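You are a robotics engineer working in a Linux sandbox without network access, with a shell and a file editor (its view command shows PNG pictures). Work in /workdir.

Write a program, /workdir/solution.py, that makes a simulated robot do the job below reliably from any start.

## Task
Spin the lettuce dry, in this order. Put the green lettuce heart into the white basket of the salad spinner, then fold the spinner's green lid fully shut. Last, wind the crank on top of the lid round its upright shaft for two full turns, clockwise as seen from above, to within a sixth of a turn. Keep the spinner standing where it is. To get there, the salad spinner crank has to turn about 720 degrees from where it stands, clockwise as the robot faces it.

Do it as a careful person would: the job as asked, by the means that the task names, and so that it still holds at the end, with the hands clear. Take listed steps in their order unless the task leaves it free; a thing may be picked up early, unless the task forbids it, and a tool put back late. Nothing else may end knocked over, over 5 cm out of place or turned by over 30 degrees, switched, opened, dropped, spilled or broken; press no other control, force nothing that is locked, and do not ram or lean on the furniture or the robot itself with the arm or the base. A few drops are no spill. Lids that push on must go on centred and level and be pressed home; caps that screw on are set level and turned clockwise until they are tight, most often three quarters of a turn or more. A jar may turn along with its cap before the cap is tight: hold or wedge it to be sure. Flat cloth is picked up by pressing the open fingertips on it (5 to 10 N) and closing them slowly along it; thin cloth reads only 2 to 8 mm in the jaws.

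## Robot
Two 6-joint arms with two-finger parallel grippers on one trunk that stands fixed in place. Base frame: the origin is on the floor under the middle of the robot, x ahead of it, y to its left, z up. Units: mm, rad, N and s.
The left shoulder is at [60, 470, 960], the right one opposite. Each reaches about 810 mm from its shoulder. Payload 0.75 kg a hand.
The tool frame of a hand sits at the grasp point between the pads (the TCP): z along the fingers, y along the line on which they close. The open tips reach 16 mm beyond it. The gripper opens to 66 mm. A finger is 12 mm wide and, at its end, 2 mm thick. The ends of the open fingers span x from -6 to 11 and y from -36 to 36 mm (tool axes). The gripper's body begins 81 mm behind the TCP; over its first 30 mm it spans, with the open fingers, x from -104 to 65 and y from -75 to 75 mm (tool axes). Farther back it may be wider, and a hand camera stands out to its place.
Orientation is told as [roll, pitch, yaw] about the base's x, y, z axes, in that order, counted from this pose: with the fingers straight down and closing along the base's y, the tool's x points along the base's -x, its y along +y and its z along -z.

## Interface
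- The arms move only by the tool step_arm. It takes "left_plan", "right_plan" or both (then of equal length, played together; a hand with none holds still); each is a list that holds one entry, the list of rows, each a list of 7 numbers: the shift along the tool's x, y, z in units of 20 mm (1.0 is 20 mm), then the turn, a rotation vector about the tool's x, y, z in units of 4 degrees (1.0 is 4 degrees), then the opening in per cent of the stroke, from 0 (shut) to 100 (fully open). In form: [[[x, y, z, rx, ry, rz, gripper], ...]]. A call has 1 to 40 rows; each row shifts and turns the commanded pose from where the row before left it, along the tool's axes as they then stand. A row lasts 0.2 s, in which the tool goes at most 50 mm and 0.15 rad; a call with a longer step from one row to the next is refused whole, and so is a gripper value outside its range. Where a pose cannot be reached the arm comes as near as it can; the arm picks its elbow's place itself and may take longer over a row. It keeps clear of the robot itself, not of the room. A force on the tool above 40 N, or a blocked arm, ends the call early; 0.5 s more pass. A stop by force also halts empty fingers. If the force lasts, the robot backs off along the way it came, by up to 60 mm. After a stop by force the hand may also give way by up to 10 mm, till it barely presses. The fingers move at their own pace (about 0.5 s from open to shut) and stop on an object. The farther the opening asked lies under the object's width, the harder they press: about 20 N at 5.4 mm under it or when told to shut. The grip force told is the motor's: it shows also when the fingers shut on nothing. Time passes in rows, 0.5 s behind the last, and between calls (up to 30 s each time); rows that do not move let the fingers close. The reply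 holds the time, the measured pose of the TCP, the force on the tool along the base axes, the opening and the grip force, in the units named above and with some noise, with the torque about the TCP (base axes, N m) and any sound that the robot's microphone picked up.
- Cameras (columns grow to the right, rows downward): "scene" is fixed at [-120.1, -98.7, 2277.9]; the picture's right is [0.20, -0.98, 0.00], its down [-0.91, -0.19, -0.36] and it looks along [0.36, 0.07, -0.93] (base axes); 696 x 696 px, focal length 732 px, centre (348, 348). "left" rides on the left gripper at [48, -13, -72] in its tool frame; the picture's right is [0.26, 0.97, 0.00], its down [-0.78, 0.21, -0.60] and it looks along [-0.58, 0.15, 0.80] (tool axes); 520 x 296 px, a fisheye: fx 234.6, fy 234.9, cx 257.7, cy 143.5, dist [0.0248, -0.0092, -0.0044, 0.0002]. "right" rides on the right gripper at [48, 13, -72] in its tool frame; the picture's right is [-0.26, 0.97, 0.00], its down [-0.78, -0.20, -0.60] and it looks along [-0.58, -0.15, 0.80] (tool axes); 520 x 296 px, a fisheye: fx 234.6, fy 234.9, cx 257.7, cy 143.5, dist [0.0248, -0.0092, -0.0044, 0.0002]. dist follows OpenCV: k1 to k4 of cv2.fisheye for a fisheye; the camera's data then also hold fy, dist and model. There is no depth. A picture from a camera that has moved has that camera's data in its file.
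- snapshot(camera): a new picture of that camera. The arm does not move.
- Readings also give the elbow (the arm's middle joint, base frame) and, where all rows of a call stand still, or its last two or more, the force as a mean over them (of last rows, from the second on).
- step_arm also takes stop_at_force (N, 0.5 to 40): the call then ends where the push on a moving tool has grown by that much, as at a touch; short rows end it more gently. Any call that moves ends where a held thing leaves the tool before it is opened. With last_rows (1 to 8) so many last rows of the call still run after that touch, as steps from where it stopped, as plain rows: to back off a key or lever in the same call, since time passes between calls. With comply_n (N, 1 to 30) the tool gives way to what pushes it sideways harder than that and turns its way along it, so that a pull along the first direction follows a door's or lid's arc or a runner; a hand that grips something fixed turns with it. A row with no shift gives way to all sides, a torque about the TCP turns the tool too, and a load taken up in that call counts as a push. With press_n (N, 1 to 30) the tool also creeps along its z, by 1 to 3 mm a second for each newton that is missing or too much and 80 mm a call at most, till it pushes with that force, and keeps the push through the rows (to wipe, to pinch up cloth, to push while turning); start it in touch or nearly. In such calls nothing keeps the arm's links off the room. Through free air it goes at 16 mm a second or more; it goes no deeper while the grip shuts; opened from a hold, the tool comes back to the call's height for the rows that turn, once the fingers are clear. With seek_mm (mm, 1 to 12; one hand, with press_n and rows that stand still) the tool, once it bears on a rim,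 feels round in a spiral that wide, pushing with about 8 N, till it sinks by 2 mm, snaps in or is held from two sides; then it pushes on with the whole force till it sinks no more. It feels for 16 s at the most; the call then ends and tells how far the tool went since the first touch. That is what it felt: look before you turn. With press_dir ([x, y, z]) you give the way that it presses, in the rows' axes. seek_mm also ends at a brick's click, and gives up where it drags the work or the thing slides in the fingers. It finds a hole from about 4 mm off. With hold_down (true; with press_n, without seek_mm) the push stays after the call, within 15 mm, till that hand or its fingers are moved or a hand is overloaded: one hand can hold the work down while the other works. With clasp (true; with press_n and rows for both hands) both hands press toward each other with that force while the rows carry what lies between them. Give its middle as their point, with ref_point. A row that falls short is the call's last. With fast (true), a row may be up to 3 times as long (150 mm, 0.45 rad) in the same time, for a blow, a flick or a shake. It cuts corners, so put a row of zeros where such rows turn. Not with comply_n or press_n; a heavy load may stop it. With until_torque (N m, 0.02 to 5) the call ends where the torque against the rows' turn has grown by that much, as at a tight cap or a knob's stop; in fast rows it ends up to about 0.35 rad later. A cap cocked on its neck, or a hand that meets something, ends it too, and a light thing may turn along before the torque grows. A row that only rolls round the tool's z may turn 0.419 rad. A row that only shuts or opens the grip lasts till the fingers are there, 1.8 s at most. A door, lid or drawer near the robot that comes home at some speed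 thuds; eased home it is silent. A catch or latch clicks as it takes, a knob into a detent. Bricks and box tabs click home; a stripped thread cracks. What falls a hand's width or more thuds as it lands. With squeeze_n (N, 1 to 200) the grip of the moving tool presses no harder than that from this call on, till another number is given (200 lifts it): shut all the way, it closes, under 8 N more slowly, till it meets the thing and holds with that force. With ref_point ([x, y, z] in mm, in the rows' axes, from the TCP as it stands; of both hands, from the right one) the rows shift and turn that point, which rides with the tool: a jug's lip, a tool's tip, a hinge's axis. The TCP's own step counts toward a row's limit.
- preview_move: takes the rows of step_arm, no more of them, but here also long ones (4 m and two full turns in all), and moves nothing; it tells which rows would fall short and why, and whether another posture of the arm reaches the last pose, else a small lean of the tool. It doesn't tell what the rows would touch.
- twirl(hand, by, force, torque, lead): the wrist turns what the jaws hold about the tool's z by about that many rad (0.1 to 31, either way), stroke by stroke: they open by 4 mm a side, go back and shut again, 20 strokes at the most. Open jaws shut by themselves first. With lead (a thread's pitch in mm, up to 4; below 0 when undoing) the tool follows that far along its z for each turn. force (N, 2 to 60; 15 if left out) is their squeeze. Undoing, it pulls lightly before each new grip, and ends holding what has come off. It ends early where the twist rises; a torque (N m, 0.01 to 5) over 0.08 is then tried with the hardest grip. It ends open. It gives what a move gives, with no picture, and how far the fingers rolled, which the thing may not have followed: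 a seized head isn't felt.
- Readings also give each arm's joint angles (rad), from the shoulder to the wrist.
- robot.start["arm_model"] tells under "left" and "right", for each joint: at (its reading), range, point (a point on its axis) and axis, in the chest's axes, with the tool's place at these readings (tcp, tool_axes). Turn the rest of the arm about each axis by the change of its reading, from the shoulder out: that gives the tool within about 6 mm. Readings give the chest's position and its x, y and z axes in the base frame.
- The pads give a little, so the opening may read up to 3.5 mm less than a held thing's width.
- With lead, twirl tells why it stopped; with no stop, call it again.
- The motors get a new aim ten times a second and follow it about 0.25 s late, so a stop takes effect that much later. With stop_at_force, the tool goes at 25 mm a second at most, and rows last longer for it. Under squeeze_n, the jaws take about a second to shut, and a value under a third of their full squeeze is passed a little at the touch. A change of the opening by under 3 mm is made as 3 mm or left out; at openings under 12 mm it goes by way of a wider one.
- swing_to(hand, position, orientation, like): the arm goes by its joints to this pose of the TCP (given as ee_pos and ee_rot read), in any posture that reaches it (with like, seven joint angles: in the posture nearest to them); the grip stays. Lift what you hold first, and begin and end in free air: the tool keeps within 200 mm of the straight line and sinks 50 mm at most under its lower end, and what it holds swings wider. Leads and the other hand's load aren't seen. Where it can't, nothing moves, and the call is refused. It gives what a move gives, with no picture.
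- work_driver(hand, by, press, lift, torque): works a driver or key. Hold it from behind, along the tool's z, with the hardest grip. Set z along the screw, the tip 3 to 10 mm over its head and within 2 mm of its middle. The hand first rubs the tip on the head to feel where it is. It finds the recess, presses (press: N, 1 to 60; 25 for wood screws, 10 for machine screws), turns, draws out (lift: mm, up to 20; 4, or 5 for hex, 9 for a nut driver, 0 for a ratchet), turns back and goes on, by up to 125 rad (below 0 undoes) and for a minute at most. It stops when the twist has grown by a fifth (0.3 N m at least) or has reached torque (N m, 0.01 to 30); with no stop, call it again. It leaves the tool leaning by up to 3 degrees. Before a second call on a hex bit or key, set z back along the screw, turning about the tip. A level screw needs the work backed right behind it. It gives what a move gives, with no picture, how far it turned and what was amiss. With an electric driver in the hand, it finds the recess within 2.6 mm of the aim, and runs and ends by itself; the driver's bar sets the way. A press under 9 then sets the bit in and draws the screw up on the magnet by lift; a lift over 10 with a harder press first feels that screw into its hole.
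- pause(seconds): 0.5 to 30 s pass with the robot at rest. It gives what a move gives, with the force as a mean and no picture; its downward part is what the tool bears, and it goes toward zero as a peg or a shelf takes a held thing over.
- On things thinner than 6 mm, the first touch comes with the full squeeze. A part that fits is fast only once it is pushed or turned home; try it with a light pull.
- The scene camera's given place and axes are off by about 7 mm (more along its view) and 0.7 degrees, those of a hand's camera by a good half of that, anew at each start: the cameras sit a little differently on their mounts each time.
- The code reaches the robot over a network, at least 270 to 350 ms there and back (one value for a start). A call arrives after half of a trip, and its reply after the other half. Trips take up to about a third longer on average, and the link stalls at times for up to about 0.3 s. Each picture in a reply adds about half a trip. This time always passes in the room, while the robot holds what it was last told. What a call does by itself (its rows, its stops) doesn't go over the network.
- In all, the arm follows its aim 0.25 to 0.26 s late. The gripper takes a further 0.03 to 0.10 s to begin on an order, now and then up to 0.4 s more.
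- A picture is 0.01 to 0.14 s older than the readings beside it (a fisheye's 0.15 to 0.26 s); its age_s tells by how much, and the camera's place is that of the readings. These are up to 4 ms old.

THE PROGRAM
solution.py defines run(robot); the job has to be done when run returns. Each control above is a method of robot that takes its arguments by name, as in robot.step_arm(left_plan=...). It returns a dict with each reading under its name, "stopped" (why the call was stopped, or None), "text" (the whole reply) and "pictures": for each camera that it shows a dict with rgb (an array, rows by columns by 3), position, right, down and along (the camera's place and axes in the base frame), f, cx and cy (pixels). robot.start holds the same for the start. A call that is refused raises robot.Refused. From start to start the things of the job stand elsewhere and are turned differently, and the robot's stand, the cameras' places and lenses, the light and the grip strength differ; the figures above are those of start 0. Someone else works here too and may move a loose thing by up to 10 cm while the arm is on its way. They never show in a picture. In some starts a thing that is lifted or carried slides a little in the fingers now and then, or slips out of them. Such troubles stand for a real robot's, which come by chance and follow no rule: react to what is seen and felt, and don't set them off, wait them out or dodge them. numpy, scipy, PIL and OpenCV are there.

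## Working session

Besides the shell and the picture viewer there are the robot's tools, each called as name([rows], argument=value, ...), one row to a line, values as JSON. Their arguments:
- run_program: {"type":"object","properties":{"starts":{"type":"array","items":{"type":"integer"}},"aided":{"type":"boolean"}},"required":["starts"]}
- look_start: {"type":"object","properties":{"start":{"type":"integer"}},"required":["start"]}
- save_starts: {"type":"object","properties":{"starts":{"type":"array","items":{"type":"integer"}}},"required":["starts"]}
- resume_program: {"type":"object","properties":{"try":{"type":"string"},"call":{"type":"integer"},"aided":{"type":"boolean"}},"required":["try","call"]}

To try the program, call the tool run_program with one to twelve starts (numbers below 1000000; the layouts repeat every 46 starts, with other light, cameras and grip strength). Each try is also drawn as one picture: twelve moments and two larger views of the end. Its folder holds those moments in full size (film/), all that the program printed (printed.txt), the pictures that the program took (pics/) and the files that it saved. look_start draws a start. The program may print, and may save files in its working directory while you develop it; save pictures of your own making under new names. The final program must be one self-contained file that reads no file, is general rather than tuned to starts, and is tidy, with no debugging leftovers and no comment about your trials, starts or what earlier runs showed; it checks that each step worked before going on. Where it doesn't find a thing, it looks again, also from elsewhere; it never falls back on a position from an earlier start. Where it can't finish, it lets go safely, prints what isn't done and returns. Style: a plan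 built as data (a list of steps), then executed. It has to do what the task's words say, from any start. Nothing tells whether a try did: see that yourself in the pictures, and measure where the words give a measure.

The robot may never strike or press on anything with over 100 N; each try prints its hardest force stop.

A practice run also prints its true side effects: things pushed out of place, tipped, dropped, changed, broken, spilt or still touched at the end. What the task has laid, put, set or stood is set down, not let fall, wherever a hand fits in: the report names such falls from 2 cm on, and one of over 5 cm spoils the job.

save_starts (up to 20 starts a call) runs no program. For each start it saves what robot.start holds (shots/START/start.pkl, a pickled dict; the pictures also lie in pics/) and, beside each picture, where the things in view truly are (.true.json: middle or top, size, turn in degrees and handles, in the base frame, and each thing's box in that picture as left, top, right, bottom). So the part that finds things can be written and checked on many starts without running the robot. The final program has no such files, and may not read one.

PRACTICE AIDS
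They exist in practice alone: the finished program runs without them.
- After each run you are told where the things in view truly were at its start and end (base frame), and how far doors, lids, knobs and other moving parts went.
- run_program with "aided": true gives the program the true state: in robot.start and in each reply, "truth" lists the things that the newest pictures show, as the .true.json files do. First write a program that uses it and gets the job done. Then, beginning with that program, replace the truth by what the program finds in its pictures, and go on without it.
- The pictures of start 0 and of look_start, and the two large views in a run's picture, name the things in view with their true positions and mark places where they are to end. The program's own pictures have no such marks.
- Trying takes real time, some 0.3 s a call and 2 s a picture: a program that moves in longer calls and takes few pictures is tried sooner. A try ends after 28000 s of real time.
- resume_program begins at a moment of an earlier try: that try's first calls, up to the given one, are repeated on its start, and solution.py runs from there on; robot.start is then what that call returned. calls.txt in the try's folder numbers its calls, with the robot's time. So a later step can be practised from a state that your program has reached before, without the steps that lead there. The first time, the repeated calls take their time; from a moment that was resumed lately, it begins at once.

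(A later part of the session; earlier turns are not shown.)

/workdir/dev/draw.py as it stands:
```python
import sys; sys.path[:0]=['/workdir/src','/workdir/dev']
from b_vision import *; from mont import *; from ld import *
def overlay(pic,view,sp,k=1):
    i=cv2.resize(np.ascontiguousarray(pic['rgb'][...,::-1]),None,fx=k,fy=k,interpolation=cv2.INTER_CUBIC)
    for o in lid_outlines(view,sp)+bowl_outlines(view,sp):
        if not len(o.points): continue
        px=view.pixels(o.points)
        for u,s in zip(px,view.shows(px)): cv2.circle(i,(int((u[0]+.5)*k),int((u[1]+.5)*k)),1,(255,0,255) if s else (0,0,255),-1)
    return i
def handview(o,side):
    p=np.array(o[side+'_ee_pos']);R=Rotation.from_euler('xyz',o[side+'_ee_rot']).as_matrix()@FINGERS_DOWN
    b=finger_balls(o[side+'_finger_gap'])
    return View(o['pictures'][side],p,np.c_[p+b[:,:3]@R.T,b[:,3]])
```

```bash
cd /workdir && cat src/c_arm.py src/d_choose.py
```

```text
from b_vision import *  # BUILD-DROP


# ---------------------------------------------------------------- moving

class Pose(namedtuple("Pose", "tcp axes")):
    """Place and axes of a tool, or arrays of them."""

    def back(self, by):
        return Pose(self.tcp - by * self.axes[..., 2], self.axes)

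    def shifted(self, by):
        return Pose(self.tcp + by, self.axes)

    def pick(self, index):
        return Pose(self.tcp[index], self.axes[index])

    def apart(self, other):
        """How far it is to another pose, a turn counting as the way of a point 100 mm off."""
        return length(other.tcp - self.tcp) + 100 * length(to_rotvec(self.axes.T @ other.axes))

    def toward(self, goal, step):
        """Poses on the straight way to a goal, at most step mm apart."""
        spin = to_rotvec(self.axes.T @ goal.axes)
        count = int(max(length(goal.tcp - self.tcp) / step, length(spin) / 0.08)) + 1
        return [Pose(self.tcp + (goal.tcp - self.tcp) * s, self.axes @ from_rotvec(spin * s))
                for s in np.arange(1, count + 1) / count]

    def carry(self, balls):
        """Balls that are given in the tool frame, in the base frame."""
        return np.c_[self.tcp + balls[:, :3] @ self.axes.T, balls[:, 3]]


class Arm:
    """One arm: its readings, what is known of their errors, the pose it was last told, and what it holds."""

    def __init__(self, robot, side):
        self.robot, self.side = robot, side
        start = robot.start
        self.shoulder = start["chest position"] + np.array(start["arm_model"][side]["point"][1]) @ start["chest axes"]
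        self.error = np.zeros(len(ARM_DOUBT))
        self.postures = []
        self.note(start)
        self.home = self.read
        self.start_anew(True)
        self.opening = STROKE
        self.heard = ""
        self.load = NO_BALLS
        self.eye = View(start["pictures"][side])
        self.eye.position = (self.eye.position - self.read.tcp) @ self.read.axes
        self.eye.axes = self.read.axes.T @ self.eye.axes
        self.eye.blockers = self.eye.own(finger_balls(STROKE))

    def note(self, reply):
        axes = Rotation.from_euler("xyz", reply[self.side + "_ee_rot"]).as_matrix() @ FINGERS_DOWN
        self.read = Pose(np.array(reply[self.side + "_ee_pos"], float), axes)
        self.gap = reply[self.side + "_finger_gap"]
        self.readings = reply[self.side + "_joint angles"]

    @property
    def pose(self):
        """Where the hand truly is."""
        return self.posed(self.joints(self.read) + self.error[:6])

    def start_anew(self, aim_is_known):
        """Count rows from the pose that is read. The aim is what the motors are told, the target what is meant."""
        self.aim, self.target, self.aim_is_known = self.read, self.pose, aim_is_known
        self.trim, self.boost, self.wish = np.zeros(3), np.zeros(6), self.joints(self.read)

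    def posed(self, q):
        return Pose(*arm_frames(self.shoulder, q)[2:])

    def joints(self, pose):
        return arm_joints(self.shoulder, *pose)

    def shape(self, gap=None, tips=True, load=NO_BALLS):
        """The hand as balls in its tool frame."""
        fingers = finger_balls(self.opening if gap is None else gap, tips)
        return np.r_[gripper_balls(self.eye.position[1]), fingers, load]

    def bulk(self):
        """A few large balls round the arm as it stands, for the other arm to keep clear of."""
        middles, radii = arm_balls(self.shoulder, self.joints(self.pose), np.array([(0, 0, -10, 50), (-15, 0, -95, 108)]))
        return np.c_[middles, radii][[0, 1, 2, 4, 6, 8, 10]]

    def room(self, pose, shape, spinner, skip=(), balls=()):
        """Clearance at each of the poses; minus infinity where the joints don't allow the pose."""
        q = self.joints(pose)
        allowed = joint_slack(q) > 0
        room = np.full(allowed.shape, -np.inf)
        room[allowed] = clearance(self.shoulder, q[allowed], shape, spinner, skip, balls)
        return room

    def strain(self, pose):
        """A cost that grows from 0 to 1 as a pose nears the joints' limits."""
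        return np.clip(1 - joint_slack(self.joints(pose)) / 0.3, 0, 1) ** 2

    def look(self):
        picture = self.robot.snapshot(camera=self.side)["pictures"][self.side]
        blockers = np.r_[finger_balls(self.gap), self.load + [0, 0, 0, 12]]
        return HandView(picture, self.shoulder, self.eye, blockers).corrected(self.error)

    def aim_for(self, pose):
        """What to tell the motors for a pose: less the errors of their readings, and ahead by their friction."""
        wish = self.joints(pose.shifted(self.trim)) - self.error[:6]
        weight = [0, SAG * length((arm_frames(self.shoulder, wish)[1] - self.shoulder)[:2]), 0, 0, 0, 0]
        self.boost = np.clip(self.boost + np.clip(4 * (wish - self.wish), -0.016, 0.016), -FRICTION - weight, FRICTION)
        self.target, self.wish = pose, wish
        return self.posed(wish + self.boost)

    def send(self, poses, options):
        """One call with a row for each pose. Gives why it fell short, or None."""
        rows = []
        for aim in map(self.aim_for, poses):
            rows.append(np.r_[(aim.tcp - self.aim.tcp) @ self.aim.axes / 20,
                              to_rotvec(self.aim.axes.T @ aim.axes) / np.radians(4),
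                              100 * self.opening / STROKE].tolist())
            self.aim = aim
        try:
            reply = self.robot.step_arm(**{self.side + "_plan": [rows]}, **options)
        except self.robot.Refused as refusal:
            return f"move refused ({refusal})"
        self.note(reply)
        self.heard += str(reply.get("heard") or "")
        return reply["stopped"] or ("out of reach" if "out of reach" in reply["text"] else None)

    def play(self, poses, **options):
        """Run through the poses, a row each. Raises Trouble where the arm stops or falls short.

        The friction of a stretched arm alone can read as 40 N: from such a stop it goes on, more slowly.
        """
        self.heard, stops = "", 0
        while poses:
            fault = self.send(poses[:40], options)
            if not fault:
                poses = poses[40:]
                continue
            self.start_anew(False)
            stops += 1
            if "force" not in fault or stops > 4 or self.joints(self.pose)[2] > STRETCHED:
                raise Trouble(f"{self.side} arm: {fault}")
            nearest = np.argmin([self.pose.apart(pose) for pose in poses[:40]])
            marks = [self.pose] + poses[nearest:]
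            poses = [pose for start, goal in zip(marks, marks[1:]) for pose in start.toward(goal, 12)]

    def line(self, goal, step=15.0):
        self.play(self.target.toward(goal, step))

    def reach(self, goal, step=15.0):
        """Go straight to a pose, then make up for the sag of the soft joints."""
        self.line(goal, step)
        miss = goal.tcp - self.pose.tcp
        if length(miss) > 3:
            self.trim = np.clip(self.trim + 0.8 * miss, -25, 25)
            self.play([goal] * 2)

    def grip(self, opening, squeeze=None):
        """Set the opening where the hand stands. Gives the gap that the fingers then have."""
        self.opening = float(np.clip(opening, 0, STROKE))
        self.play([self.target] * 2, **({} if squeeze is None else {"squeeze_n": squeeze}))
        return self.gap

    def regain_aim(self):
        """After a stop, tell the arm its pose outright, so that rows count from a known pose again."""
        angles = Rotation.from_matrix(self.read.axes @ FINGERS_DOWN).as_euler("xyz")
        try:
            reply = self.robot.swing_to(hand=self.side, position=self.read.tcp.tolist(),
                                        orientation=angles.tolist(), like=list(self.readings))
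        except self.robot.Refused:
            return
        self.start_anew(True)
        self.note(reply)

    def route(self, goal, spinner, balls):
        """A short joint path to the goal that keeps wide of everything: a curve bent by random search."""
        first, last = self.joints(self.target), self.joints(goal)
        shape = self.shape(max(self.gap, self.opening), load=self.load)
        rng = np.random.default_rng(0)

        def curves(bends, count):
            s = np.linspace(0, 1, count)[:, None]
            return first + s * (last - first) + 3 * s * (1 - s) * ((1 - s) * bends[:, :1] + s * bends[:, 1:])

        def judge(bends):
            q = curves(bends, 25)
            room = clearance(self.shoulder, q, shape, spinner, (), balls)
            tcp = arm_frames(self.shoulder, q)[2]
            low = too_low(tcp)
            off_table = np.maximum(300 - tcp[..., 0], 0) * len(self.load)
            beyond = np.maximum(min(0, joint_slack(first)) - joint_slack(q), 0)
            stretch = 1000 * np.maximum(STRETCHED - q[..., 2], 0) ** 2
            cost = (np.mean(np.maximum(60 - room, 0) ** 2 + 3 * np.maximum(25 - room, 0) ** 2 + low + off_table / 2 + stretch, 1)
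                    + 3000 * beyond.max(1) + length(np.diff(tcp, axis=1)).sum(1) / 4 + 15 * length(np.diff(q, axis=1)).sum(1))
            return cost, room

        best = np.zeros((2, 6))
        for spread in (0.8, 0.5, 0.3, 0.2, 0.1, 0.6, 0.3, 0.15):
            bends = best + spread * rng.normal(size=(80, 2, 6)) * rng.random((80, 1, 1)) * [0.7, 1, 1, 1, 1, 1]
            bends[0] = best
            cost, room = judge(bends)
            best, room = bends[np.argmin(cost)], room[np.argmin(cost)]
            if spread == 0.1 and room.min() > 25:
                break
        if room.min() < min(12, room[0] - 4, room[-1] - 4):
            raise Trouble(f"{self.side} arm: no free way")
        return curves(best[None], 400)[0]

    def travel(self, goal, spinner, balls=()):
        """Go to a pose through free air, with a gentle start and end."""
        if not self.aim_is_known:
            self.regain_aim()
        q = self.route(goal, spinner, balls)
        path = self.posed(q)
        spin = length(to_rotvec(np.swapaxes(path.axes[:-1], 1, 2) @ path.axes[1:]))
        pace = np.max([length(np.diff(path.tcp, axis=0)) / 32, spin / 0.1, np.abs(np.diff(q, axis=0)).max(1) / 0.16], 0)
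        done = np.r_[0, np.cumsum(pace)]
        speeds = np.ones(int(done[-1]) + 3)
        speeds[[0, -1]] = 0.4
        marks = np.searchsorted(done, np.cumsum(speeds) / speeds.sum() * done[-1]).clip(0, len(q) - 1)
        leave = [self.target] if self.trim.any() else []
        self.trim = np.zeros(3)
        self.play(leave + [path.pick(mark) for mark in marks[:-1]] + [goal])
from c_arm import *  # BUILD-DROP


# ---------------------------------------------------------------- choosing hand poses

GRIP_DEPTH, PICK_STANDOFF, RELEASE_GAP = 5.0, 100.0, 60.0
TAKE_SHORT, TAKE_STANDOFF = 8.0, 120.0
PINCH_STANDOFF = 75.0
CAGE_Z, LONGEST_STROKE = 46.0, np.radians(250)
# How far the TCP stays short of a part, the opening to come and to go with, and the gap that holds it.
Pinch = namedtuple("Pinch", "short come go least most")
PINCHES = {"handle": Pinch(2.0, 36.0, 22.0, 4.0, 18.0), "crank": Pinch(-3.0, 60.0, 50.0, 14.0, 34.0)}
Choice = namedtuple("Choice", "score arm pose detail")


def best_of(choices, what):
    best = max(choices, key=lambda choice: choice.score)
    if not np.isfinite(best.score):
        raise Trouble(f"no arm pose for {what}")
    return best


def search(judge, low, high, count=3000):
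    """Seek the numbers between low and high that judge scores best. Gives the score and the numbers."""
    rng = np.random.default_rng(1)
    low, high = np.array(low, float), np.array(high, float)
    tries = rng.uniform(low, high, (count, len(low)))
    for spread in (0.1, 0.05, 0.025, 0):
        scores = judge(*tries.T)
        order = np.argsort(-scores)[:12]
        score, best = scores[order[0]], tries[order]
        nearby = np.repeat(best, 40, 0) + rng.normal(size=(480, len(low))) * spread * (high - low)
        tries = np.r_[best, nearby.clip(low, high)]
    return score, best[0]


def bearing(arm, point):
    way = point - arm.shoulder
    return np.arctan2(way[..., 1], way[..., 0])


def flipped(value):
    """No turn or half a turn about the fingers, by the sign of a searched number."""
    return turn(2, np.pi * (value > 0))


def choose_view(arm, spinner, points, distance, balls, near=None, from_above=False, unlike=()):
    """A pose from which the hand's camera shows the points, from about the distance, unlike some postures."""
    middle = points.mean(0)
    usual = arm.joints(arm.pose if near is None else near)

    def poses(toward, tilt, yaw, left, down, far):
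        axes = leaning(bearing(arm, middle) + toward, tilt, bearing(arm, middle) + yaw)
        way = arm.eye.rays(arm.eye.middle + np.stack([left, down], -1))
        return Pose(middle - rotated(axes, arm.eye.position + way * (far * distance)[..., None]), axes)

    def judge(*numbers):
        pose = poses(*numbers)
        room = arm.room(pose, arm.shape(STROKE, load=arm.load), spinner, (), balls)
        free = (room > 35) & (too_low(pose.tcp - 40 * UP) == 0)
        shown = np.zeros(len(room))
        local = (points - pose.tcp[free, None]) @ pose.axes[free]
        shown[free] = arm.eye.shows(arm.eye.pixels(local)).mean(-1)
        slant = length(unit(pose.tcp + rotated(pose.axes, arm.eye.position) - middle)[:, :2])
        score = (100 * shown + np.minimum(room, 70) / 3 - 20 * numbers[-1] - 8 * arm.strain(pose)
                 - 4 * length(arm.joints(pose) - usual) - 100 * from_above * slant ** 2)
        if len(unlike):
            apart = np.minimum(np.abs(arm.joints(pose)[:, None] - unlike), [0.4, 0.4, 0.5, 0.8, 0.6, 2.0])
            score += 10 * apart.sum(-1).min(-1)
        return np.where(free, score, -np.inf)

    score, numbers = search(judge, (-1.5, 0, -np.pi, -50, -90, 0.9), (1.5, 1.3, np.pi, 50, 20, 1.6), 1500)
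    return Choice(score, arm, poses(*numbers), None)


def choose_pick(arm, spinner, lettuce, balls):
    """A grip across the lettuce, as upright as reach and room allow."""
    def poses(toward, tilt, skew, flip):
        axes = leaning(toward, tilt, lettuce.heading + skew) @ flipped(flip)
        lift = 20 * np.abs(axes[..., 2, 1])
        return Pose(lettuce.middle - axes[..., 2] * (GRIP_DEPTH + lift)[..., None], axes)

    def judge(toward, tilt, skew, flip):
        pose = poses(toward, tilt, skew, flip)
        shape = arm.shape(STROKE)
        room = np.min([arm.room(pose.back(by), shape, spinner, ("table",), balls) for by in (0, 50, PICK_STANDOFF)], 0)
        room = np.minimum(room, arm.room(pose, arm.shape(STROKE, tips=False), None))
        return (np.minimum(room, 28) - 14 * tilt - 50 * np.abs(pose.axes[:, 2, 1]) - 40 * skew ** 2
                - 10 * arm.strain(pose) - 2 * length(arm.joints(pose) - arm.joints(arm.pose)))

    score, numbers = search(judge, (-np.pi, 0, -0.6, -1), (np.pi, 1.05, 0.6, 1), 6000)
    return Choice(score, arm, poses(*numbers), None)


def choose_set_down(arm, spinner, load, balls):
    """A pose that rests the load on the basket's floor, and the way in. The detail is the pose above and the clearance."""
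    def poses(toward, tilt, yaw, x, y, drop, slant):
        axes = leaning(bearing(arm, spinner.at) + toward, tilt, yaw)
        lowest = np.min(axes[..., 2, :] @ load[:, :3].T - load[:, 3], -1)
        middle = rotated(axes, load[:, :3].mean(0))
        tcp = spinner.at + xyz(x - middle[..., 0], y - middle[..., 1], FLOOR_Z + drop - lowest)
        way = UP * (1 - slant)[..., None] - axes[..., 2] * slant[..., None]
        return Pose(tcp, axes), way / way[..., 2:] * (BOWL_TOP - FLOOR_Z + 35)

    def judge(*numbers):
        pose, way = poses(*numbers)
        shape = arm.shape(RELEASE_GAP, load=load)
        room = np.full(len(way), np.inf)
        for share in (0, 1, 0.15, 0.3, 0.5, 0.75):
            left = room > -20
            room[left] = np.minimum(room[left], arm.room(pose.shifted(way * share).pick(left), shape, spinner, ("table",), balls))
        _, tilt, _, x, y, drop, _ = numbers
        fall = (pose.tcp + rotated(pose.axes, load[:, :3].mean(0)))[:, 2] - spinner.at[2] - FLOOR_Z - LETTUCE_R
        tips = np.min(pose.tcp[:, None, 2] + pose.axes[:, 2, :] @ shape[:-len(load), :3].T - shape[:-len(load), 3], -1)
        return (np.minimum(room, 24) - 0.4 * fall - 0.5 * drop - 3 * tilt - np.hypot(x, y) ** 2 / 400
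                - 6 * np.maximum(arm.strain(pose), arm.strain(pose.shifted(way))) - np.maximum(spinner.at[2] + FLOOR_Z + 3 - tips, 0))

    score, numbers = search(judge, (-1.8, 0, -np.pi, -26, -26, 2, 0), (1.8, 1.0, np.pi, 26, 26, 12, 1), 5000)
    pose, way = poses(*numbers)
    room = arm.room(Pose(pose.tcp + way * np.array([[0], [0.25], [0.5]]), pose.axes), arm.shape(RELEASE_GAP), spinner, ("table",))
    return Choice(score, arm, pose, (pose.shifted(way), room.min()))


def choose_handover(giver, taker, spinner):
    """Poses for both hands: the taker's fingers come along the lettuce, across the giver's fingers."""
    def poses(x, y, z, toward, tilt, yaw, side, pitch, flip):
        middle, axes = xyz(x, y, z), leaning(toward, tilt, yaw)
        facing = axes @ flipped(side) @ turn(1, -np.pi / 2 - pitch) @ turn(2, np.pi / 2) @ flipped(flip)
        return Pose(middle - rotated(axes, giver.load[:, :3].mean(0)), axes), Pose(middle, facing).back(TAKE_SHORT)

    def judge(*numbers):
        give, take = poses(*numbers)
        room = np.full(len(give.tcp), np.inf)
        for arm, pose in ((giver, give), (taker, take), (taker, take.back(TAKE_STANDOFF)), (giver, give.back(70))):
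            left = room > 0
            room[left] = np.minimum(room[left], arm.room(pose.pick(left), arm.shape(STROKE), spinner))
        left = room > 0
        ours, theirs = (arm_balls(arm.shoulder, arm.joints(pose.pick(left)), gripper_balls(arm.eye.position[1]))
                        for arm, pose in ((giver, give), (taker, take)))
        apart = length(ours[0][:, :, None] - theirs[0][:, None]) - ours[1][:, None] - theirs[1]
        room[left] = np.minimum(room[left], 1.5 * apart.min((1, 2), initial=np.inf))
        x, y, z, _, _, _, _, pitch, _ = numbers
        eye = take.back(60).tcp + rotated(take.axes, taker.eye.position)
        behind = eye[:, None] + unit(xyz(x, y, z) - eye)[:, None] * np.arange(160, 600, 40)[:, None]
        lid_behind = np.maximum(LID_R + 70 - length(behind - spinner.lid_frame()[0]).min(1), 0)
        return (np.minimum(room, 50) - (z - TABLE_Z) / 12 - np.abs(400 - x) / 8 - 15 * pitch - lid_behind / 3
                - 12 * (giver.strain(give) + taker.strain(take)) - 3 * length(giver.joints(give) - giver.joints(giver.pose)))

    score, numbers = search(judge, (280, -160, 880, -np.pi, 0, -np.pi, -1, 0.1, -1),
                            (560, 160, 1300, np.pi, 1.7, np.pi, 1, 0.5, 1), 60000)
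    return Choice(score, taker, *poses(*numbers)[::-1])


def lid_hold(spinner, part, lid, roll, lean, flip):
    """The pose that pinches the lid's handle or the crank's knob, rolled round it and leant along it."""
    spinner = replace(spinner, lid=lid)
    rolled = turn(0, -np.pi / 2 - roll) if part == "handle" else turn(2, spinner.crank + roll) @ FINGERS_DOWN
    axes = spinner.lid_frame()[1] @ rolled @ turn(1, lean) @ flipped(flip)
    return Pose((spinner.bar() if part == "handle" else spinner.knob()) + 0 * axes[..., 2], axes).back(PINCHES[part].short)


def choose_lid_hold(arm, spinner, part, balls):
    """A hold that lasts from the open to the shut lid. The detail gives the pose for a spinner and angle."""
    def pose_at(spinner, lid, roll, more_roll, lean, more_lean, flip):
        done = 1 - lid / LID_OPEN
        return lid_hold(spinner, part, lid, roll + more_roll * done, lean + more_lean * done, flip)

    def judge(*numbers):
        roll, more_roll, lean, more_lean, _ = numbers = np.array(numbers)
        steepest = np.maximum(np.abs(lean), np.abs(lean + more_lean))
        score = -6 * np.abs(more_roll) - 10 * np.abs(more_lean) - 8 * steepest ** 2
        allowed = steepest < 0.95
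        if part == "handle":
            in_loop = np.maximum(roll, roll + more_roll)
            allowed &= in_loop < np.radians(106)
            score -= (10 * np.maximum(in_loop - 1.3, 0) + 6 * steepest * np.maximum(np.sin(in_loop), 0)
                      + 10 * np.maximum(np.abs(roll) - 0.6, 0))
        room, strain = np.where(allowed, np.inf, -np.inf), np.zeros(len(roll))
        stages = [(lid, 0, 24) for lid in np.linspace(0, LID_OPEN, 9)[[0, 8, 4, 2, 6, 1, 3, 5, 7]]]
        for lid, back, gap in stages + [(LID_OPEN, 0, 50), (LID_OPEN, PINCH_STANDOFF, 50), (0, 55, 24)]:
            left = room > -10
            pose = pose_at(spinner, lid, *numbers[:, left]).back(back)
            here = arm.room(pose, arm.shape(gap, tips=False), replace(spinner, lid=lid), (part,), balls)
            room[left], strain[left] = np.minimum(room[left], here), np.maximum(strain[left], arm.strain(pose))
        return score + 1.5 * np.minimum(room, 22) - 5 * strain

    rolls = ((-1.2, -0.3), (1.85, 2.0)) if part == "handle" else ((-0.15, 0), (0.15, 0))
    score, numbers = search(judge, (*rolls[0], -0.95, -0.6, -1), (*rolls[1], 0.95, 0.6, 1), 6000)
    return Choice(score, arm, pose_at(spinner, LID_OPEN, *numbers), (part, lambda *now: pose_at(*now, *numbers)))


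def knob_cage(arm, spinner, turned, flip, lead=0.0):
    """For turns of the crank, poses with a finger before and one behind the knob, as upright as reach allows."""
    crank = spinner.crank + turned
    tcp = spinner.lid_points(circle(CRANK_R, CAGE_Z, crank) + circle(lead, 0, crank + np.pi / 2))
    toward, tilts = bearing(arm, tcp), np.linspace(0, 0.85, 86)
    strain = arm.strain(Pose(tcp[:, None], leaning(toward[:, None], tilts, toward[:, None])))
    tilt = tilts[np.argmin(tilts + 1.5 * strain, 1)]
    return Pose(tcp, leaning(toward, tilt, spinner.yaw + crank) @ flipped(flip))


def choose_stroke(arm, spinner, by, balls):
    """The longest part of a turn of the crank that the wrist can roll along with. The detail is the turn and the flip."""
    turned = np.linspace(0, np.clip(by, -LONGEST_STROKE, LONGEST_STROKE), 50)
    choices = []
    for flip in (-1, 1):
        poses = knob_cage(arm, spinner, turned, flip, np.sign(by) * np.minimum(np.arange(50), 18))
        free = arm.room(poses, arm.shape(STROKE, tips=False), spinner, ("crank",), balls) > 0
        count = np.argmin(np.r_[free, False])
        score = abs(turned[count - 1]) if count > 1 else -np.inf
        choices.append(Choice(score, arm, poses.pick(0), (turned[count - 1], flip)))
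    return max(choices, key=lambda choice: choice.score)


def choose_winder(arm, spinner):
    """How well an arm reaches all round the crank."""
    poses = knob_cage(arm, spinner, np.arange(24) * np.pi / 12, 1)
    tilt, toward = np.arccos(np.clip(-poses.axes[:, 2, 2], -1, 1)), bearing(arm, poses.tcp)
    strain = arm.strain(Pose(poses.tcp, leaning(toward, tilt, toward)))
    return Choice(-np.max(tilt + strain) if strain.max() < 1 else -np.inf, arm, None, None)
```

```bash
cd /workdir && cat src/e_job.py; cat dev/build.py dev/hook.py dev/ed.py dev/brief.sh
```

```text
from d_choose import *  # BUILD-DROP


# ---------------------------------------------------------------- the steps

TURNS, TURNS_WITHIN, MOST_LOOKS = -4 * np.pi, np.radians(22), 24
TRAIL, POSTURES = 10.0, 3
LETTUCE_SQUEEZE, LID_SQUEEZE = 5.0, 10.0
KNOB_PENALTY, ROOM_WANTED = 16.0, 15.0


def lettuce_balls(middle, way):
    """The lettuce as three balls along a direction."""
    return np.c_[middle + np.outer([-1, 0, 1], way) * (LETTUCE_HALF - LETTUCE_R), [LETTUCE_R] * 3]


def held_balls(pose, lettuce):
    """The lettuce in the tool frame of a hand that has shut on it at this pose."""
    way = circle(1, 0, lettuce.heading) @ pose.axes * [1, 0, 1]
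    return lettuce_balls((lettuce.middle - pose.tcp) @ pose.axes * [1, 0, 1], unit(way))


TAKEN_BALLS = lettuce_balls(TAKE_SHORT * UP, UP)


class Job:
    """What is known of the room and of the work so far, and the steps that act on it."""

    def __init__(self, robot):
        self.robot = robot
        self.arms = [Arm(robot, "left"), Arm(robot, "right")]
        self.spinner = self.lettuce = self.picker = self.placer = None
        self.lettuce_is_in = False
        self.doubt = np.diag(np.r_[FOUND, ARM_DOUBT, ARM_DOUBT] ** 2)
        self.way_out = {}
        self.crank_start, self.wound = None, 0.0

    # -- helpers

    def other(self, arm):
        return self.arms[self.arms[0] is arm]

    def holder(self):
        return next((arm for arm in self.arms if len(arm.load)), None)

    def travel(self, arm, pose):
        arm.travel(pose, self.spinner, self.other(arm).bulk())

    def park(self, arm):
        if length(arm.target.tcp - arm.home.tcp) > 30:
            self.travel(arm, arm.home)

    def withdraw(self, arm):
        """Open the fingers, unless they carry the lettuce, and leave by the way that was noted."""
        if arm.side in self.way_out:
            opening, shift = self.way_out.pop(arm.side)
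            if not len(arm.load):
                arm.grip(opening)
            arm.reach(arm.target.shifted(shift))

    def check_load(self, arm):
        if arm.gap < 12:
            raise Trouble("the lettuce is not in the fingers")

    def scene(self):
        return View(self.robot.snapshot(camera="scene")["pictures"]["scene"])

    def table_views(self):
        """Views of the table: the scene camera's, then each free hand's from a few places."""
        yield self.scene()
        for x, y in ((400, 0), (400, 250), (620, 0), (620, 250), (400, 450)):
            for arm in self.arms[::-1]:
                if not len(arm.load):
                    middle = xyz(x, y * np.sign(arm.shoulder[1]), TABLE_Z)
                    unknown = [] if self.spinner else [np.r_[450, 0, 700, 470]]
                    points = middle + circle(150, 0, np.arange(12) * np.pi / 6)
                    view = choose_view(arm, self.spinner, points, 480, np.r_[self.other(arm).bulk(), np.reshape(unknown, (-1, 4))])
                    if np.isfinite(view.score):
                        self.travel(arm, view.pose)
                        yield arm.look()
                        self.park(arm)

    def spinner_in(self, view):
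        """The spinner as a view shows it, lid open or shut, or None."""
        fits = []
        for lid in (LID_OPEN, 0.0):
            guess = search_spinner(view, lid)
            if lid == 0 and self.spinner is not None:
                guess = replace(guess, yaw=self.spinner.yaw, crank=self.spinner.crank)
            if isinstance(view, HandView):
                fit = fit_by_hand(view, guess, np.diag(np.r_[SEARCHED, ARM_DOUBT] ** 2))
            else:
                fit = fit_spinner(view, guess, np.diag(SEARCHED ** 2), 10)
            if fit.lid_share > 0.4 and (lid == 0 or fit.bowl_share > 0.45) and fit.count > 45:
                fits.append(fit)
        best = max(fits, key=lambda fit: fit.count, default=None)
        return best and replace(best.spinner, at=best.spinner.at * [1, 1, 0])

    def find_spinner(self):
        for arm in self.arms:
            if not len(arm.load):
                self.park(arm)
        for view in self.table_views():
            spinner = self.spinner_in(view)
            if spinner:
                self.spinner = spinner
                self.doubt[:4] = self.doubt[:, :4] = 0
                self.unsettle(FOUND if spinner.lid else FOLDED)
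                return
        raise Trouble("no spinner in sight")

    def unsettle(self, doubt):
        self.doubt[:4, :4] += np.diag(doubt ** 2)

    def observe(self, arm, least):
        """Take a picture by hand and learn from it where the spinner is and how the arms err (a Kalman filter).

        Gives the view, or None where fewer than the least points of the spinner's outline fit.
        """
        own = np.r_[:4, 4 + len(ARM_DOUBT) * self.arms.index(arm) + np.arange(len(ARM_DOUBT))]
        block = np.ix_(own, own)
        self.doubt[own[4:], own[4:]] += ARM_DRIFT ** 2
        fit = fit_by_hand(arm.look(), self.spinner, self.doubt[block])
        print("  seen", arm.side, fit.change[:3].round(1), np.degrees(fit.change[3]).round(1), np.round(fit[2:5], 2), round(fit.surprise), "dq", np.degrees(fit.view.error[:6]).round(1), fit.view.error[6:9].round(1))  # DEV
        if fit.count < least or max(fit.lid_share, fit.bowl_share) < 0.45 or fit.surprise > 70:
            return None
        change = self.doubt[:, own] @ np.linalg.solve(self.doubt[block], fit.change)
        known = np.linalg.inv(self.doubt)
        known[block] += fit.information
        self.spinner, self.doubt = fit.spinner, np.linalg.inv(known)
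        for each, part in zip(self.arms, np.split(change[4:], 2)):
            each.error = each.error + part
        return fit.view

    def measure_spinner(self, arm, near=None):
        """Look at the whole spinner with a hand's camera; the first time from several unlike postures."""
        for _ in range(max(1, POSTURES - len(arm.postures))):
            spinner, angles = self.spinner, np.arange(16) * np.pi / 8
            points = spinner.lid_points(np.r_[circle(LID_R + 15, 0, angles), [[0, BAR_Y - 15, 0]] * 4])
            if spinner.lid:
                points = np.r_[points, spinner.body_points(circle(BOWL_R + 15, BOWL_TOP, angles))]
            else:
                points = np.r_[points, spinner.lid_points(circle(CRANK_R + 20, KNOB_TOP, angles))]
            choice = choose_view(arm, spinner, points, 380 if spinner.lid else 260, self.other(arm).bulk(), near,
                                 spinner.lid == 0, arm.postures if len(arm.postures) < POSTURES else ())
            self.travel(arm, best_of([choice], "a look at the spinner").pose)
            view = self.observe(arm, 60 if spinner.lid else 40)
            if view is None:
                raise Trouble("the spinner is not where it was seen")
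            arm.postures.append(view.joints)
        return view

    def check_spinner(self, arm):
        """A last look from close by: takes up small errors, and notices a spinner that has been moved."""
        if self.observe(arm, 20) is None:
            fit = fit_spinner(self.scene(), self.spinner, np.diag(SEARCHED ** 2), 20)
            if fit.count < 45 or length(fit.change[:2]) > 30:
                raise Trouble("the spinner is not where it was seen")

    def see_crank(self, view):
        """Find the knob, and bring the count of the crank's turn up to date."""
        angle, score = crank_angle(view, self.spinner)
        if score < 0.5:
            raise Trouble("the crank's knob is not in sight")
        self.spinner = replace(self.spinner, crank=angle)
        if self.crank_start is None:
            self.crank_start = angle
        self.wound += wrapped(angle - self.crank_start - self.wound)
        print("  wound", np.degrees(self.wound).round(), round(score, 2))  # DEV

    def in_basket(self, view):
        level = FLOOR_Z + LETTUCE_R
        return spot_lettuce(view, self.spinner, level, xyz(*self.spinner.at[:2], level), FLOOR_R + 10) is not None

    def pinch(self, arm, part, pose, squeeze):
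        """Go in from the stand-off and shut the fingers on the lid's handle or on the knob."""
        pinch = PINCHES[part]
        arm.reach(pose.back(28))
        self.way_out[arm.side] = pinch.come, -PINCH_STANDOFF * pose.axes[:, 2]
        arm.reach(pose, 8)
        if not pinch.least < arm.grip(0, squeeze) < pinch.most:
            raise Trouble(f"the fingers missed the {part}")

    # -- steps

    def find_lettuce(self):
        if self.lettuce_is_in or self.holder():
            return
        if self.spinner.lid == 0:
            raise Trouble("the lid is shut before the lettuce is in")
        for view in self.table_views():
            self.lettuce_is_in = self.in_basket(view)
            self.lettuce = spot_lettuce(view, self.spinner)
            if self.lettuce_is_in or self.lettuce:
                return
        raise Trouble("no lettuce in sight")

    def share_out(self):
        """Choose the hand that picks and the hand that sets down, and let them measure the spinner."""
        if self.lettuce_is_in:
            return
        self.picker = self.holder()
        if self.picker:
            load = self.picker.load
        else:
            pick = best_of([choose_pick(arm, self.spinner, self.lettuce, ()) for arm in self.arms], "the lettuce")
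            self.picker, load = pick.arm, held_balls(pick.pose, self.lettuce)
        self.placer, helper = self.picker, self.other(self.picker)
        room = choose_set_down(self.picker, self.spinner, load, ()).detail[1]
        if room < ROOM_WANTED and choose_set_down(helper, self.spinner, TAKEN_BALLS, ()).detail[1] > room + 5:
            self.placer = helper
            self.measure_spinner(helper)
            self.park(helper)
        print("  room", round(room), self.picker.side, self.placer.side)  # DEV
        self.measure_spinner(self.picker)

    def pick_lettuce(self):
        if self.lettuce_is_in or self.holder():
            return
        arm = self.picker
        arm.opening = STROKE
        for height in [PICK_STANDOFF] * 4:
            grip = best_of([choose_pick(arm, self.spinner, self.lettuce, ())], "the lettuce").pose
            self.travel(arm, grip.back(height).shifted(20 * grip.axes[:, 0]))
            if self.follow_lettuce(arm, 160) < 20:
                break
        grip = best_of([choose_pick(arm, self.spinner, self.lettuce, ())], "the lettuce").pose
        self.way_out[arm.side] = STROKE, 60 * UP
        arm.reach(grip.back(45))
        before = self.lettuce.middle
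        if self.follow_lettuce(arm, 60) > 20:
            raise Trouble("the lettuce has moved")
        grip = grip.shifted(self.lettuce.middle - before)
        self.way_out[arm.side] = STROKE, 50 * UP - 50 * grip.axes[:, 2]
        arm.reach(grip, 10)
        arm.grip(0, LETTUCE_SQUEEZE)
        self.check_load(arm)
        arm.load = held_balls(arm.pose, self.lettuce)
        self.withdraw(arm)
        self.check_load(arm)

    def follow_lettuce(self, arm, within):
        """Find the lettuce again under the hand. Gives how far it lies from where it was expected."""
        seen = spot_lettuce(arm.look(), self.spinner, near=self.lettuce.middle, within=within)
        if seen is None:
            raise Trouble("the lettuce is not where it was seen")
        swing = abs(wrapped(2 * (seen.heading - self.lettuce.heading))) / 2
        moved = max(length(seen.middle - self.lettuce.middle), LETTUCE_HALF * swing)
        print("  lettuce", seen.middle.round(), np.degrees(seen.heading).round(), seen.size.round(), round(moved))  # DEV
        self.lettuce = seen
        return moved

    def hand_over(self):
        if self.lettuce_is_in or self.holder() is self.placer:
            return
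        giver, taker = self.picker, self.placer
        choice = best_of([choose_handover(giver, taker, self.spinner)], "handing over")
        self.travel(giver, choice.detail)
        self.check_load(giver)
        middle = giver.pose.carry(giver.load)[1, :3]
        taker.opening = STROKE

        def take(back):
            return Pose(middle, choice.pose.axes).back(TAKE_SHORT + back)

        taker.travel(take(TAKE_STANDOFF), self.spinner, giver.bulk() - [0, 0, 0, 25])
        for back in (TAKE_STANDOFF, 55):
            self.way_out[taker.side] = STROKE, -80 * choice.pose.axes[:, 2]
            taker.reach(take(back))
            middle = held_middle(taker.look(), middle)
        taker.reach(take(0), 10)
        taker.grip(0, LETTUCE_SQUEEZE)
        if taker.gap < 12:
            raise Trouble("the second hand missed the lettuce")
        taker.load, giver.load = TAKEN_BALLS, NO_BALLS
        self.way_out[giver.side] = STROKE, -70 * choice.detail.axes[:, 2] + 15 * choice.pose.axes[:, 2]
        self.withdraw(giver)
        self.withdraw(taker)
        self.check_load(taker)
        giver.travel(giver.home, self.spinner, taker.bulk() - [0, 0, 0, 25])

    def set_lettuce_down(self):
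        if self.lettuce_is_in:
            return
        arm, planned = self.placer, self.spinner
        choice = best_of([choose_set_down(arm, planned, arm.load, self.other(arm).bulk())], "the basket")
        above, room = choice.detail
        if room < 0:
            raise Trouble("no room for the hand in the basket")
        self.travel(arm, above)
        arm.reach(above)
        self.check_load(arm)
        self.check_spinner(arm)
        shift, way = self.spinner.at - planned.at, above.tcp - choice.pose.tcp
        self.way_out[arm.side] = RELEASE_GAP, way
        arm.reach(choice.pose.shifted(shift + 0.3 * way))
        arm.reach(choice.pose.shifted(shift), 8)
        arm.load = NO_BALLS
        self.withdraw(arm)
        arm.opening = STROKE
        floor = self.spinner.body_points(circle(FLOOR_R, FLOOR_Z, np.arange(12) * np.pi / 6))
        view = choose_view(arm, self.spinner, floor, 330, self.other(arm).bulk(), from_above=True)
        self.travel(arm, best_of([view], "a look into the basket").pose)
        self.lettuce_is_in = self.in_basket(arm.look())
        if not self.lettuce_is_in:
            raise Trouble("the lettuce does not show in the basket")

    def fold_lid(self):
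        if self.spinner.lid == 0:
            return
        choices = [choose_lid_hold(arm, self.spinner, part, ()) for arm in self.arms for part in PINCHES]
        choice = best_of([c._replace(score=c.score - KNOB_PENALTY * (c.detail[0] == "crank")) for c in choices], "the lid")
        arm, (part, hold) = choice.arm, choice.detail
        print("  lid", arm.side, part, round(choice.score))  # DEV
        self.park(self.other(arm))
        self.measure_spinner(arm, choice.pose)
        part, hold = best_of([choose_lid_hold(arm, self.spinner, part, ())], "the lid").detail
        arm.opening = PINCHES[part].come
        self.travel(arm, hold(self.spinner, LID_OPEN).back(PINCH_STANDOFF))
        self.check_spinner(arm)
        if part == "crank":
            self.see_crank(arm.look())
        self.pinch(arm, part, hold(self.spinner, LID_OPEN), LID_SQUEEZE)
        self.way_out[arm.side] = PINCHES[part].go, -55 * hold(self.spinner, 0).axes[:, 2]
        for lids in np.array_split(np.radians(np.r_[94, 92, 89:7:-3, 6, 4.5]), 5):
            arm.play([hold(self.spinner, lid) for lid in lids])
            print("  fold", np.degrees(lids[-1]).round(), (arm.pose.tcp - hold(self.spinner, lids[-1]).tcp).round(1), arm.gap)  # DEV
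            arm.look()  # DEV
            arm.trim = np.clip(arm.trim + 0.7 * (hold(self.spinner, lids[-1]).tcp - arm.pose.tcp), -25, 25)
        shut = hold(self.spinner, 0)
        for press in range(0, 25, 4):
            if "click" in arm.heard:
                break
            arm.line(shut.shifted(-press * UP), 3)
        print("  shut", arm.heard, press, (arm.pose.tcp - shut.tcp).round(1), arm.gap)  # DEV
        self.spinner = replace(self.spinner, lid=0.0)
        self.unsettle(FOLDED)
        self.withdraw(arm)

    def wind_crank(self):
        arm = best_of([choose_winder(arm, self.spinner) for arm in self.arms], "the crank").arm
        self.park(self.other(arm))
        arm.opening = STROKE
        self.see_crank(self.measure_spinner(arm))
        for _ in range(MOST_LOOKS):
            if abs(TURNS - self.wound) < TURNS_WITHIN:
                return
            stroke = best_of([choose_stroke(arm, self.spinner, TURNS - self.wound, self.other(arm).bulk())], "the crank")
            above = stroke.pose.back(PINCH_STANDOFF)
            if arm.pose.apart(above) > 55:
                self.travel(arm, above)
            else:
                self.push_knob_round(arm, *stroke.detail)
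            view = self.observe(arm, 20)
            self.see_crank(view or self.measure_spinner(arm))
        raise Trouble("the crank does not follow the hand")

    def push_knob_round(self, arm, by, flip):
        """One stroke. The fingers stand loosely round the knob, so that they cannot drag the spinner."""
        turned = np.linspace(0, by, int(abs(by) / 0.11) + 2)
        poses, start = knob_cage(arm, self.spinner, turned, flip), self.spinner.at
        gap = 34 + 34 * np.max(length(poses.axes[:, :2, 2]))
        lead = np.sign(by) * (gap / 2 - KNOB_R + TRAIL)
        arm.reach(poses.pick(0).back(40))
        self.way_out[arm.side] = STROKE, -PINCH_STANDOFF * poses.axes[0, :, 2]
        arm.reach(poses.pick(0), 10)
        arm.grip(gap)
        self.wound += by / 2
        print("  stroke", np.degrees(by).round(), flip, round(gap))  # DEV
        for part in np.array_split(turned[1:], len(turned) // 9 + 1):
            poses = knob_cage(arm, self.spinner, part, flip, lead)
            arm.play([poses.pick(index) for index in range(len(part))])
            self.way_out[arm.side] = STROKE, -PINCH_STANDOFF * poses.axes[-1, :, 2]
            self.unsettle(WOUND)
            self.observe(arm, 15)
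            if length(self.spinner.at - start) > 18:
                break
        self.withdraw(arm)

    def clear_hands(self):
        for arm in self.arms:
            self.park(arm)

    def back_off(self):
        """After trouble: leave what the hands are at, and forget a load that is no longer there."""
        for arm in self.arms:
            try:
                if len(arm.load) and arm.grip(0) < 12:
                    arm.load = NO_BALLS
                self.withdraw(arm)
            except Trouble as trouble:
                print(f"backing off: {trouble}")


# ---------------------------------------------------------------- the plan

Step = namedtuple("Step", "name act again_from")
LOOK = "find the spinner"
PLAN = [
    Step(LOOK, Job.find_spinner, LOOK),
    Step("find the lettuce", Job.find_lettuce, LOOK),
    Step("share out the work between the hands", Job.share_out, LOOK),
    Step("pick up the lettuce", Job.pick_lettuce, LOOK),
    Step("pass the lettuce to the hand that fits into the basket", Job.hand_over, LOOK),
    Step("set the lettuce down in the basket", Job.set_lettuce_down, LOOK),
    Step("fold the lid shut", Job.fold_lid, LOOK),
    Step("wind the crank two turns clockwise", Job.wind_crank, LOOK),
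    Step("take the hands clear", Job.clear_hands, "take the hands clear"),
]
TRIES = 4


def run(robot):
    job = Job(robot)
    names = [step.name for step in PLAN]
    failures = dict.fromkeys(names, 0)
    index = 0
    while index < len(PLAN):
        step = PLAN[index]
        try:
            print("STEP", step.name)  # DEV
            step.act(job)
            index += 1
        except Trouble as trouble:
            print(f"{step.name}: {trouble}")
            job.back_off()
            failures[step.name] += 1
            if failures[step.name] == TRIES:
                print("Not done: " + "; ".join(names[index:]))
                return
            index = names.index(step.again_from)
    print("Done: the lettuce is in the basket, the lid is shut and the crank has made two turns.")
import sys,glob
dev=len(sys.argv)>1
out=''
for f in sorted(glob.glob('/workdir/src/?_*.py')):
    for l in open(f):
        if 'BUILD-DROP' in l or (not dev and l.rstrip().endswith('# DEV')): continue
        out+=l
if dev: out+=open('/workdir/dev/hook.py').read()
open('/workdir/solution.py','w').write(out); compile(out,'s','exec')


import pickle as _pickle
class _Spy:
    def __init__(s,r): s.r=r; s.start=r.start; s.Refused=r.Refused; s.log=[]; s.last=r.start; s.n=0; s.moves=[]
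    def __getattr__(s,name):
        def call(**kw):
            o=getattr(s.r,name)(**kw); s.n+=1
            if name=='snapshot':
                d={k:v for k,v in s.last.items() if k not in('arm_model','text')}; d['pictures']=o['pictures']; d['truth']=o.get('truth'); d['n']=s.n
                if _job and hasattr(_job[0],'spinner'):
                    d['spinner']=_job[0].spinner and dict(_job[0].spinner.__dict__); d['doubt']=_job[0].doubt.copy()
                    d['error']={a.side:a.error for a in _job[0].arms}; d['load']={a.side:a.load for a in _job[0].arms}
                s.log.append(d)
                T={t['name']:t for t in (d['truth'] or [])}
                cam=list(o['pictures'])[0]
                if cam!='scene' and 'salad spinner crank' in T and 'salad spinner' in T and T['salad spinner lid']['now']<5:
                    a=[a for a in _job[0].arms if a.side==cam][0]; k=T['salad spinner crank']; ang=np.radians(T['salad spinner']['yaw']+k['now'])
                    print('      lag',np.degrees(wrapped(2*(ang-np.arctan2(a.pose.axes[1,0],a.pose.axes[0,0])))/2).round(),'crank',k['now'],'h',(a.pose.tcp[2]-874-_job[0].spinner.at[2]).round(),T['salad spinner']['centre'],T['salad spinner']['yaw'],'est',np.degrees(wrapped(_job[0].spinner.yaw)).round())
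                elif cam!='scene' and 'salad spinner lid' in T and 'salad spinner' in T and T['salad spinner lid']['now']<94.5:
                    print('      lid',T['salad spinner lid']['now'],T.get('salad spinner crank',{}).get('now'),T['salad spinner']['centre'],T['salad spinner']['yaw'],T['salad spinner']['tilt'])
                if T: _calls.write(f"{s.n} truth "+' | '.join(f"{k[-7:]} {t.get('now',t['centre'])} {t.get('yaw','')} {t.get('tilt','')} {t.get('handles','')}" for k,t in T.items() if 'salad' in k or 'lettuce' in k)+'\n')
            elif 'time_s' in o:
                s.last=o
                for side in('left','right'):
                    if side+'_plan' in kw or kw.get('hand')==side:
                        a=[a for a in _job[0].arms if a.side==side][0]; a.note(o)
                        odd=[l for l in o['text'].split('\n') if not l.startswith(('stops so far','left_','right_','chest','time','left joints','right joints'))]
                        _calls.write(f"{s.n} t{o['time_s']} {side} {name} n{len(kw.get(side+'_plan',[[]])[0])} {a.pose.tcp.round(1)} miss {(a.pose.tcp-a.target.tcp).round(1)} F{o[side+'_ft_force']} gap {o[side+'_finger_gap']} {odd}\n"); _calls.flush()
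                        if name=='step_arm':
                            p=a.aim; qs=[a.joints(p)]
                            for r in kw[side+'_plan'][0][::-1]:
                                ax=p.axes@from_rotvec(-np.radians(4)*np.array(r[3:6])); p=Pose(p.tcp-20*ax@np.array(r[:3]),ax); qs.append(a.joints(p))
                            s.moves.append(dict(n=s.n,side=side,cmd=np.array(qs[::-1]),read=a.joints(a.read),gap=a.gap,load=len(a.load),odd=odd,force=o[side+'_ft_force'],grip=o[side+'_finger_force']))
                        if odd: print('  !',s.n,odd)
            return o
        return call
_job=[]; _init=Job.__init__
def _i(s,r): _job.append(s); _init(s,r)
Job.__init__=_i; _run=run; _calls=open('moves.txt','w')
def run(robot):
    np.set_printoptions(legacy='1.25',suppress=True,linewidth=200)
    spy=_Spy(robot)
    try: _run(spy)
    finally: _pickle.dump(spy.log,open('log.pkl','wb')); _pickle.dump(spy.moves,open('moves.pkl','wb'))
_print=print; _dev=open('dev.txt','w')
def print(*a):
    _print(*a,file=_dev,flush=True)
    if not str(a[0]).startswith((' ','STEP')): _print(*a)
V,A,C,J,G=['/workdir/src/'+n for n in('b_vision.py','c_arm.py','d_choose.py','e_job.py','a_geometry.py')]
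def sub(f,a,b,n=1):
    s=open(f).read(); assert a in s,(f,a); open(f,'w').write(s.replace(a,b,n))
def cut(f,start,end,new):
    s=open(f).read(); i=s.index(start); j=s.index(end,i) if end else len(s); open(f,'w').write(s[:i]+new+s[j:])
#!/bin/bash
for r in "$@"; do echo "== $r"; grep -v "^STEP" $r/dev.txt | awk '/^  seen/{ gsub(/[\[\]]/," "); if($9<30||$10>12) print "  seen",$2,$3,$4,$5,"yaw",$6,"sh",$7,$8,"n",$9,"surp",$10; next} {print}' | cut -c1-150; done
```

```bash
cd /workdir && ls runs runs/012* && cat dev/showlog.py && for r in runs/012*/*31*; do echo $r; done
```

```text
runs:
003_start0
004_start0
005_start15
006_start17
007_start2
008_start0
008_start2
009_start2
009_start3
009_start4
009_start8
010_start0
011_start1
011_start3
011_start4
011_start6
012_start10
012_start24
012_start31
012_start6
012_start7
012_start9

runs/012_start10:
calls.txt
dev.txt
film
film.png
log.pkl
moves.pkl
moves.txt
pics
printed.txt
solution.py

runs/012_start24:
calls.txt
dev.txt
film
film.png
log.pkl
moves.pkl
moves.txt
pics
printed.txt
solution.py

runs/012_start31:
calls.txt
dev.txt
film
film.png
log.pkl
moves.pkl
moves.txt
pics
printed.txt
solution.py

runs/012_start6:
calls.txt
dev.txt
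film
film.png
log.pkl
moves.pkl
moves.txt
pics
printed.txt
solution.py

runs/012_start7:
calls.txt
dev.txt
film
film.png
log.pkl
moves.pkl
moves.txt
pics
printed.txt
solution.py

runs/012_start9:
calls.txt
dev.txt
film
film.png
log.pkl
moves.pkl
moves.txt
pics
printed.txt
solution.py
import sys,pickle; sys.path[:0]=['/workdir/src','/workdir/dev']
from draw import *
run=sys.argv[1]; log=pickle.load(open(run+'/log.pkl','rb'))
sel=[int(a) for a in sys.argv[2:]]
ims=[]
for d in log:
    for cam,p in d['pictures'].items():
        if sel and d['n'] not in sel: continue
        if not sel and cam=='scene': continue
        i=np.ascontiguousarray(p['rgb'][...,::-1]).copy()
        cv2.putText(i,f"{d['n']} {cam}",(5,20),0,0.6,(0,0,255),2); ims.append(i)
cv2.imwrite('/tmp/log.png',mont(ims,3))
print([(d['n'],list(d['pictures'])) for d in log])
runs/012*/*31*
```

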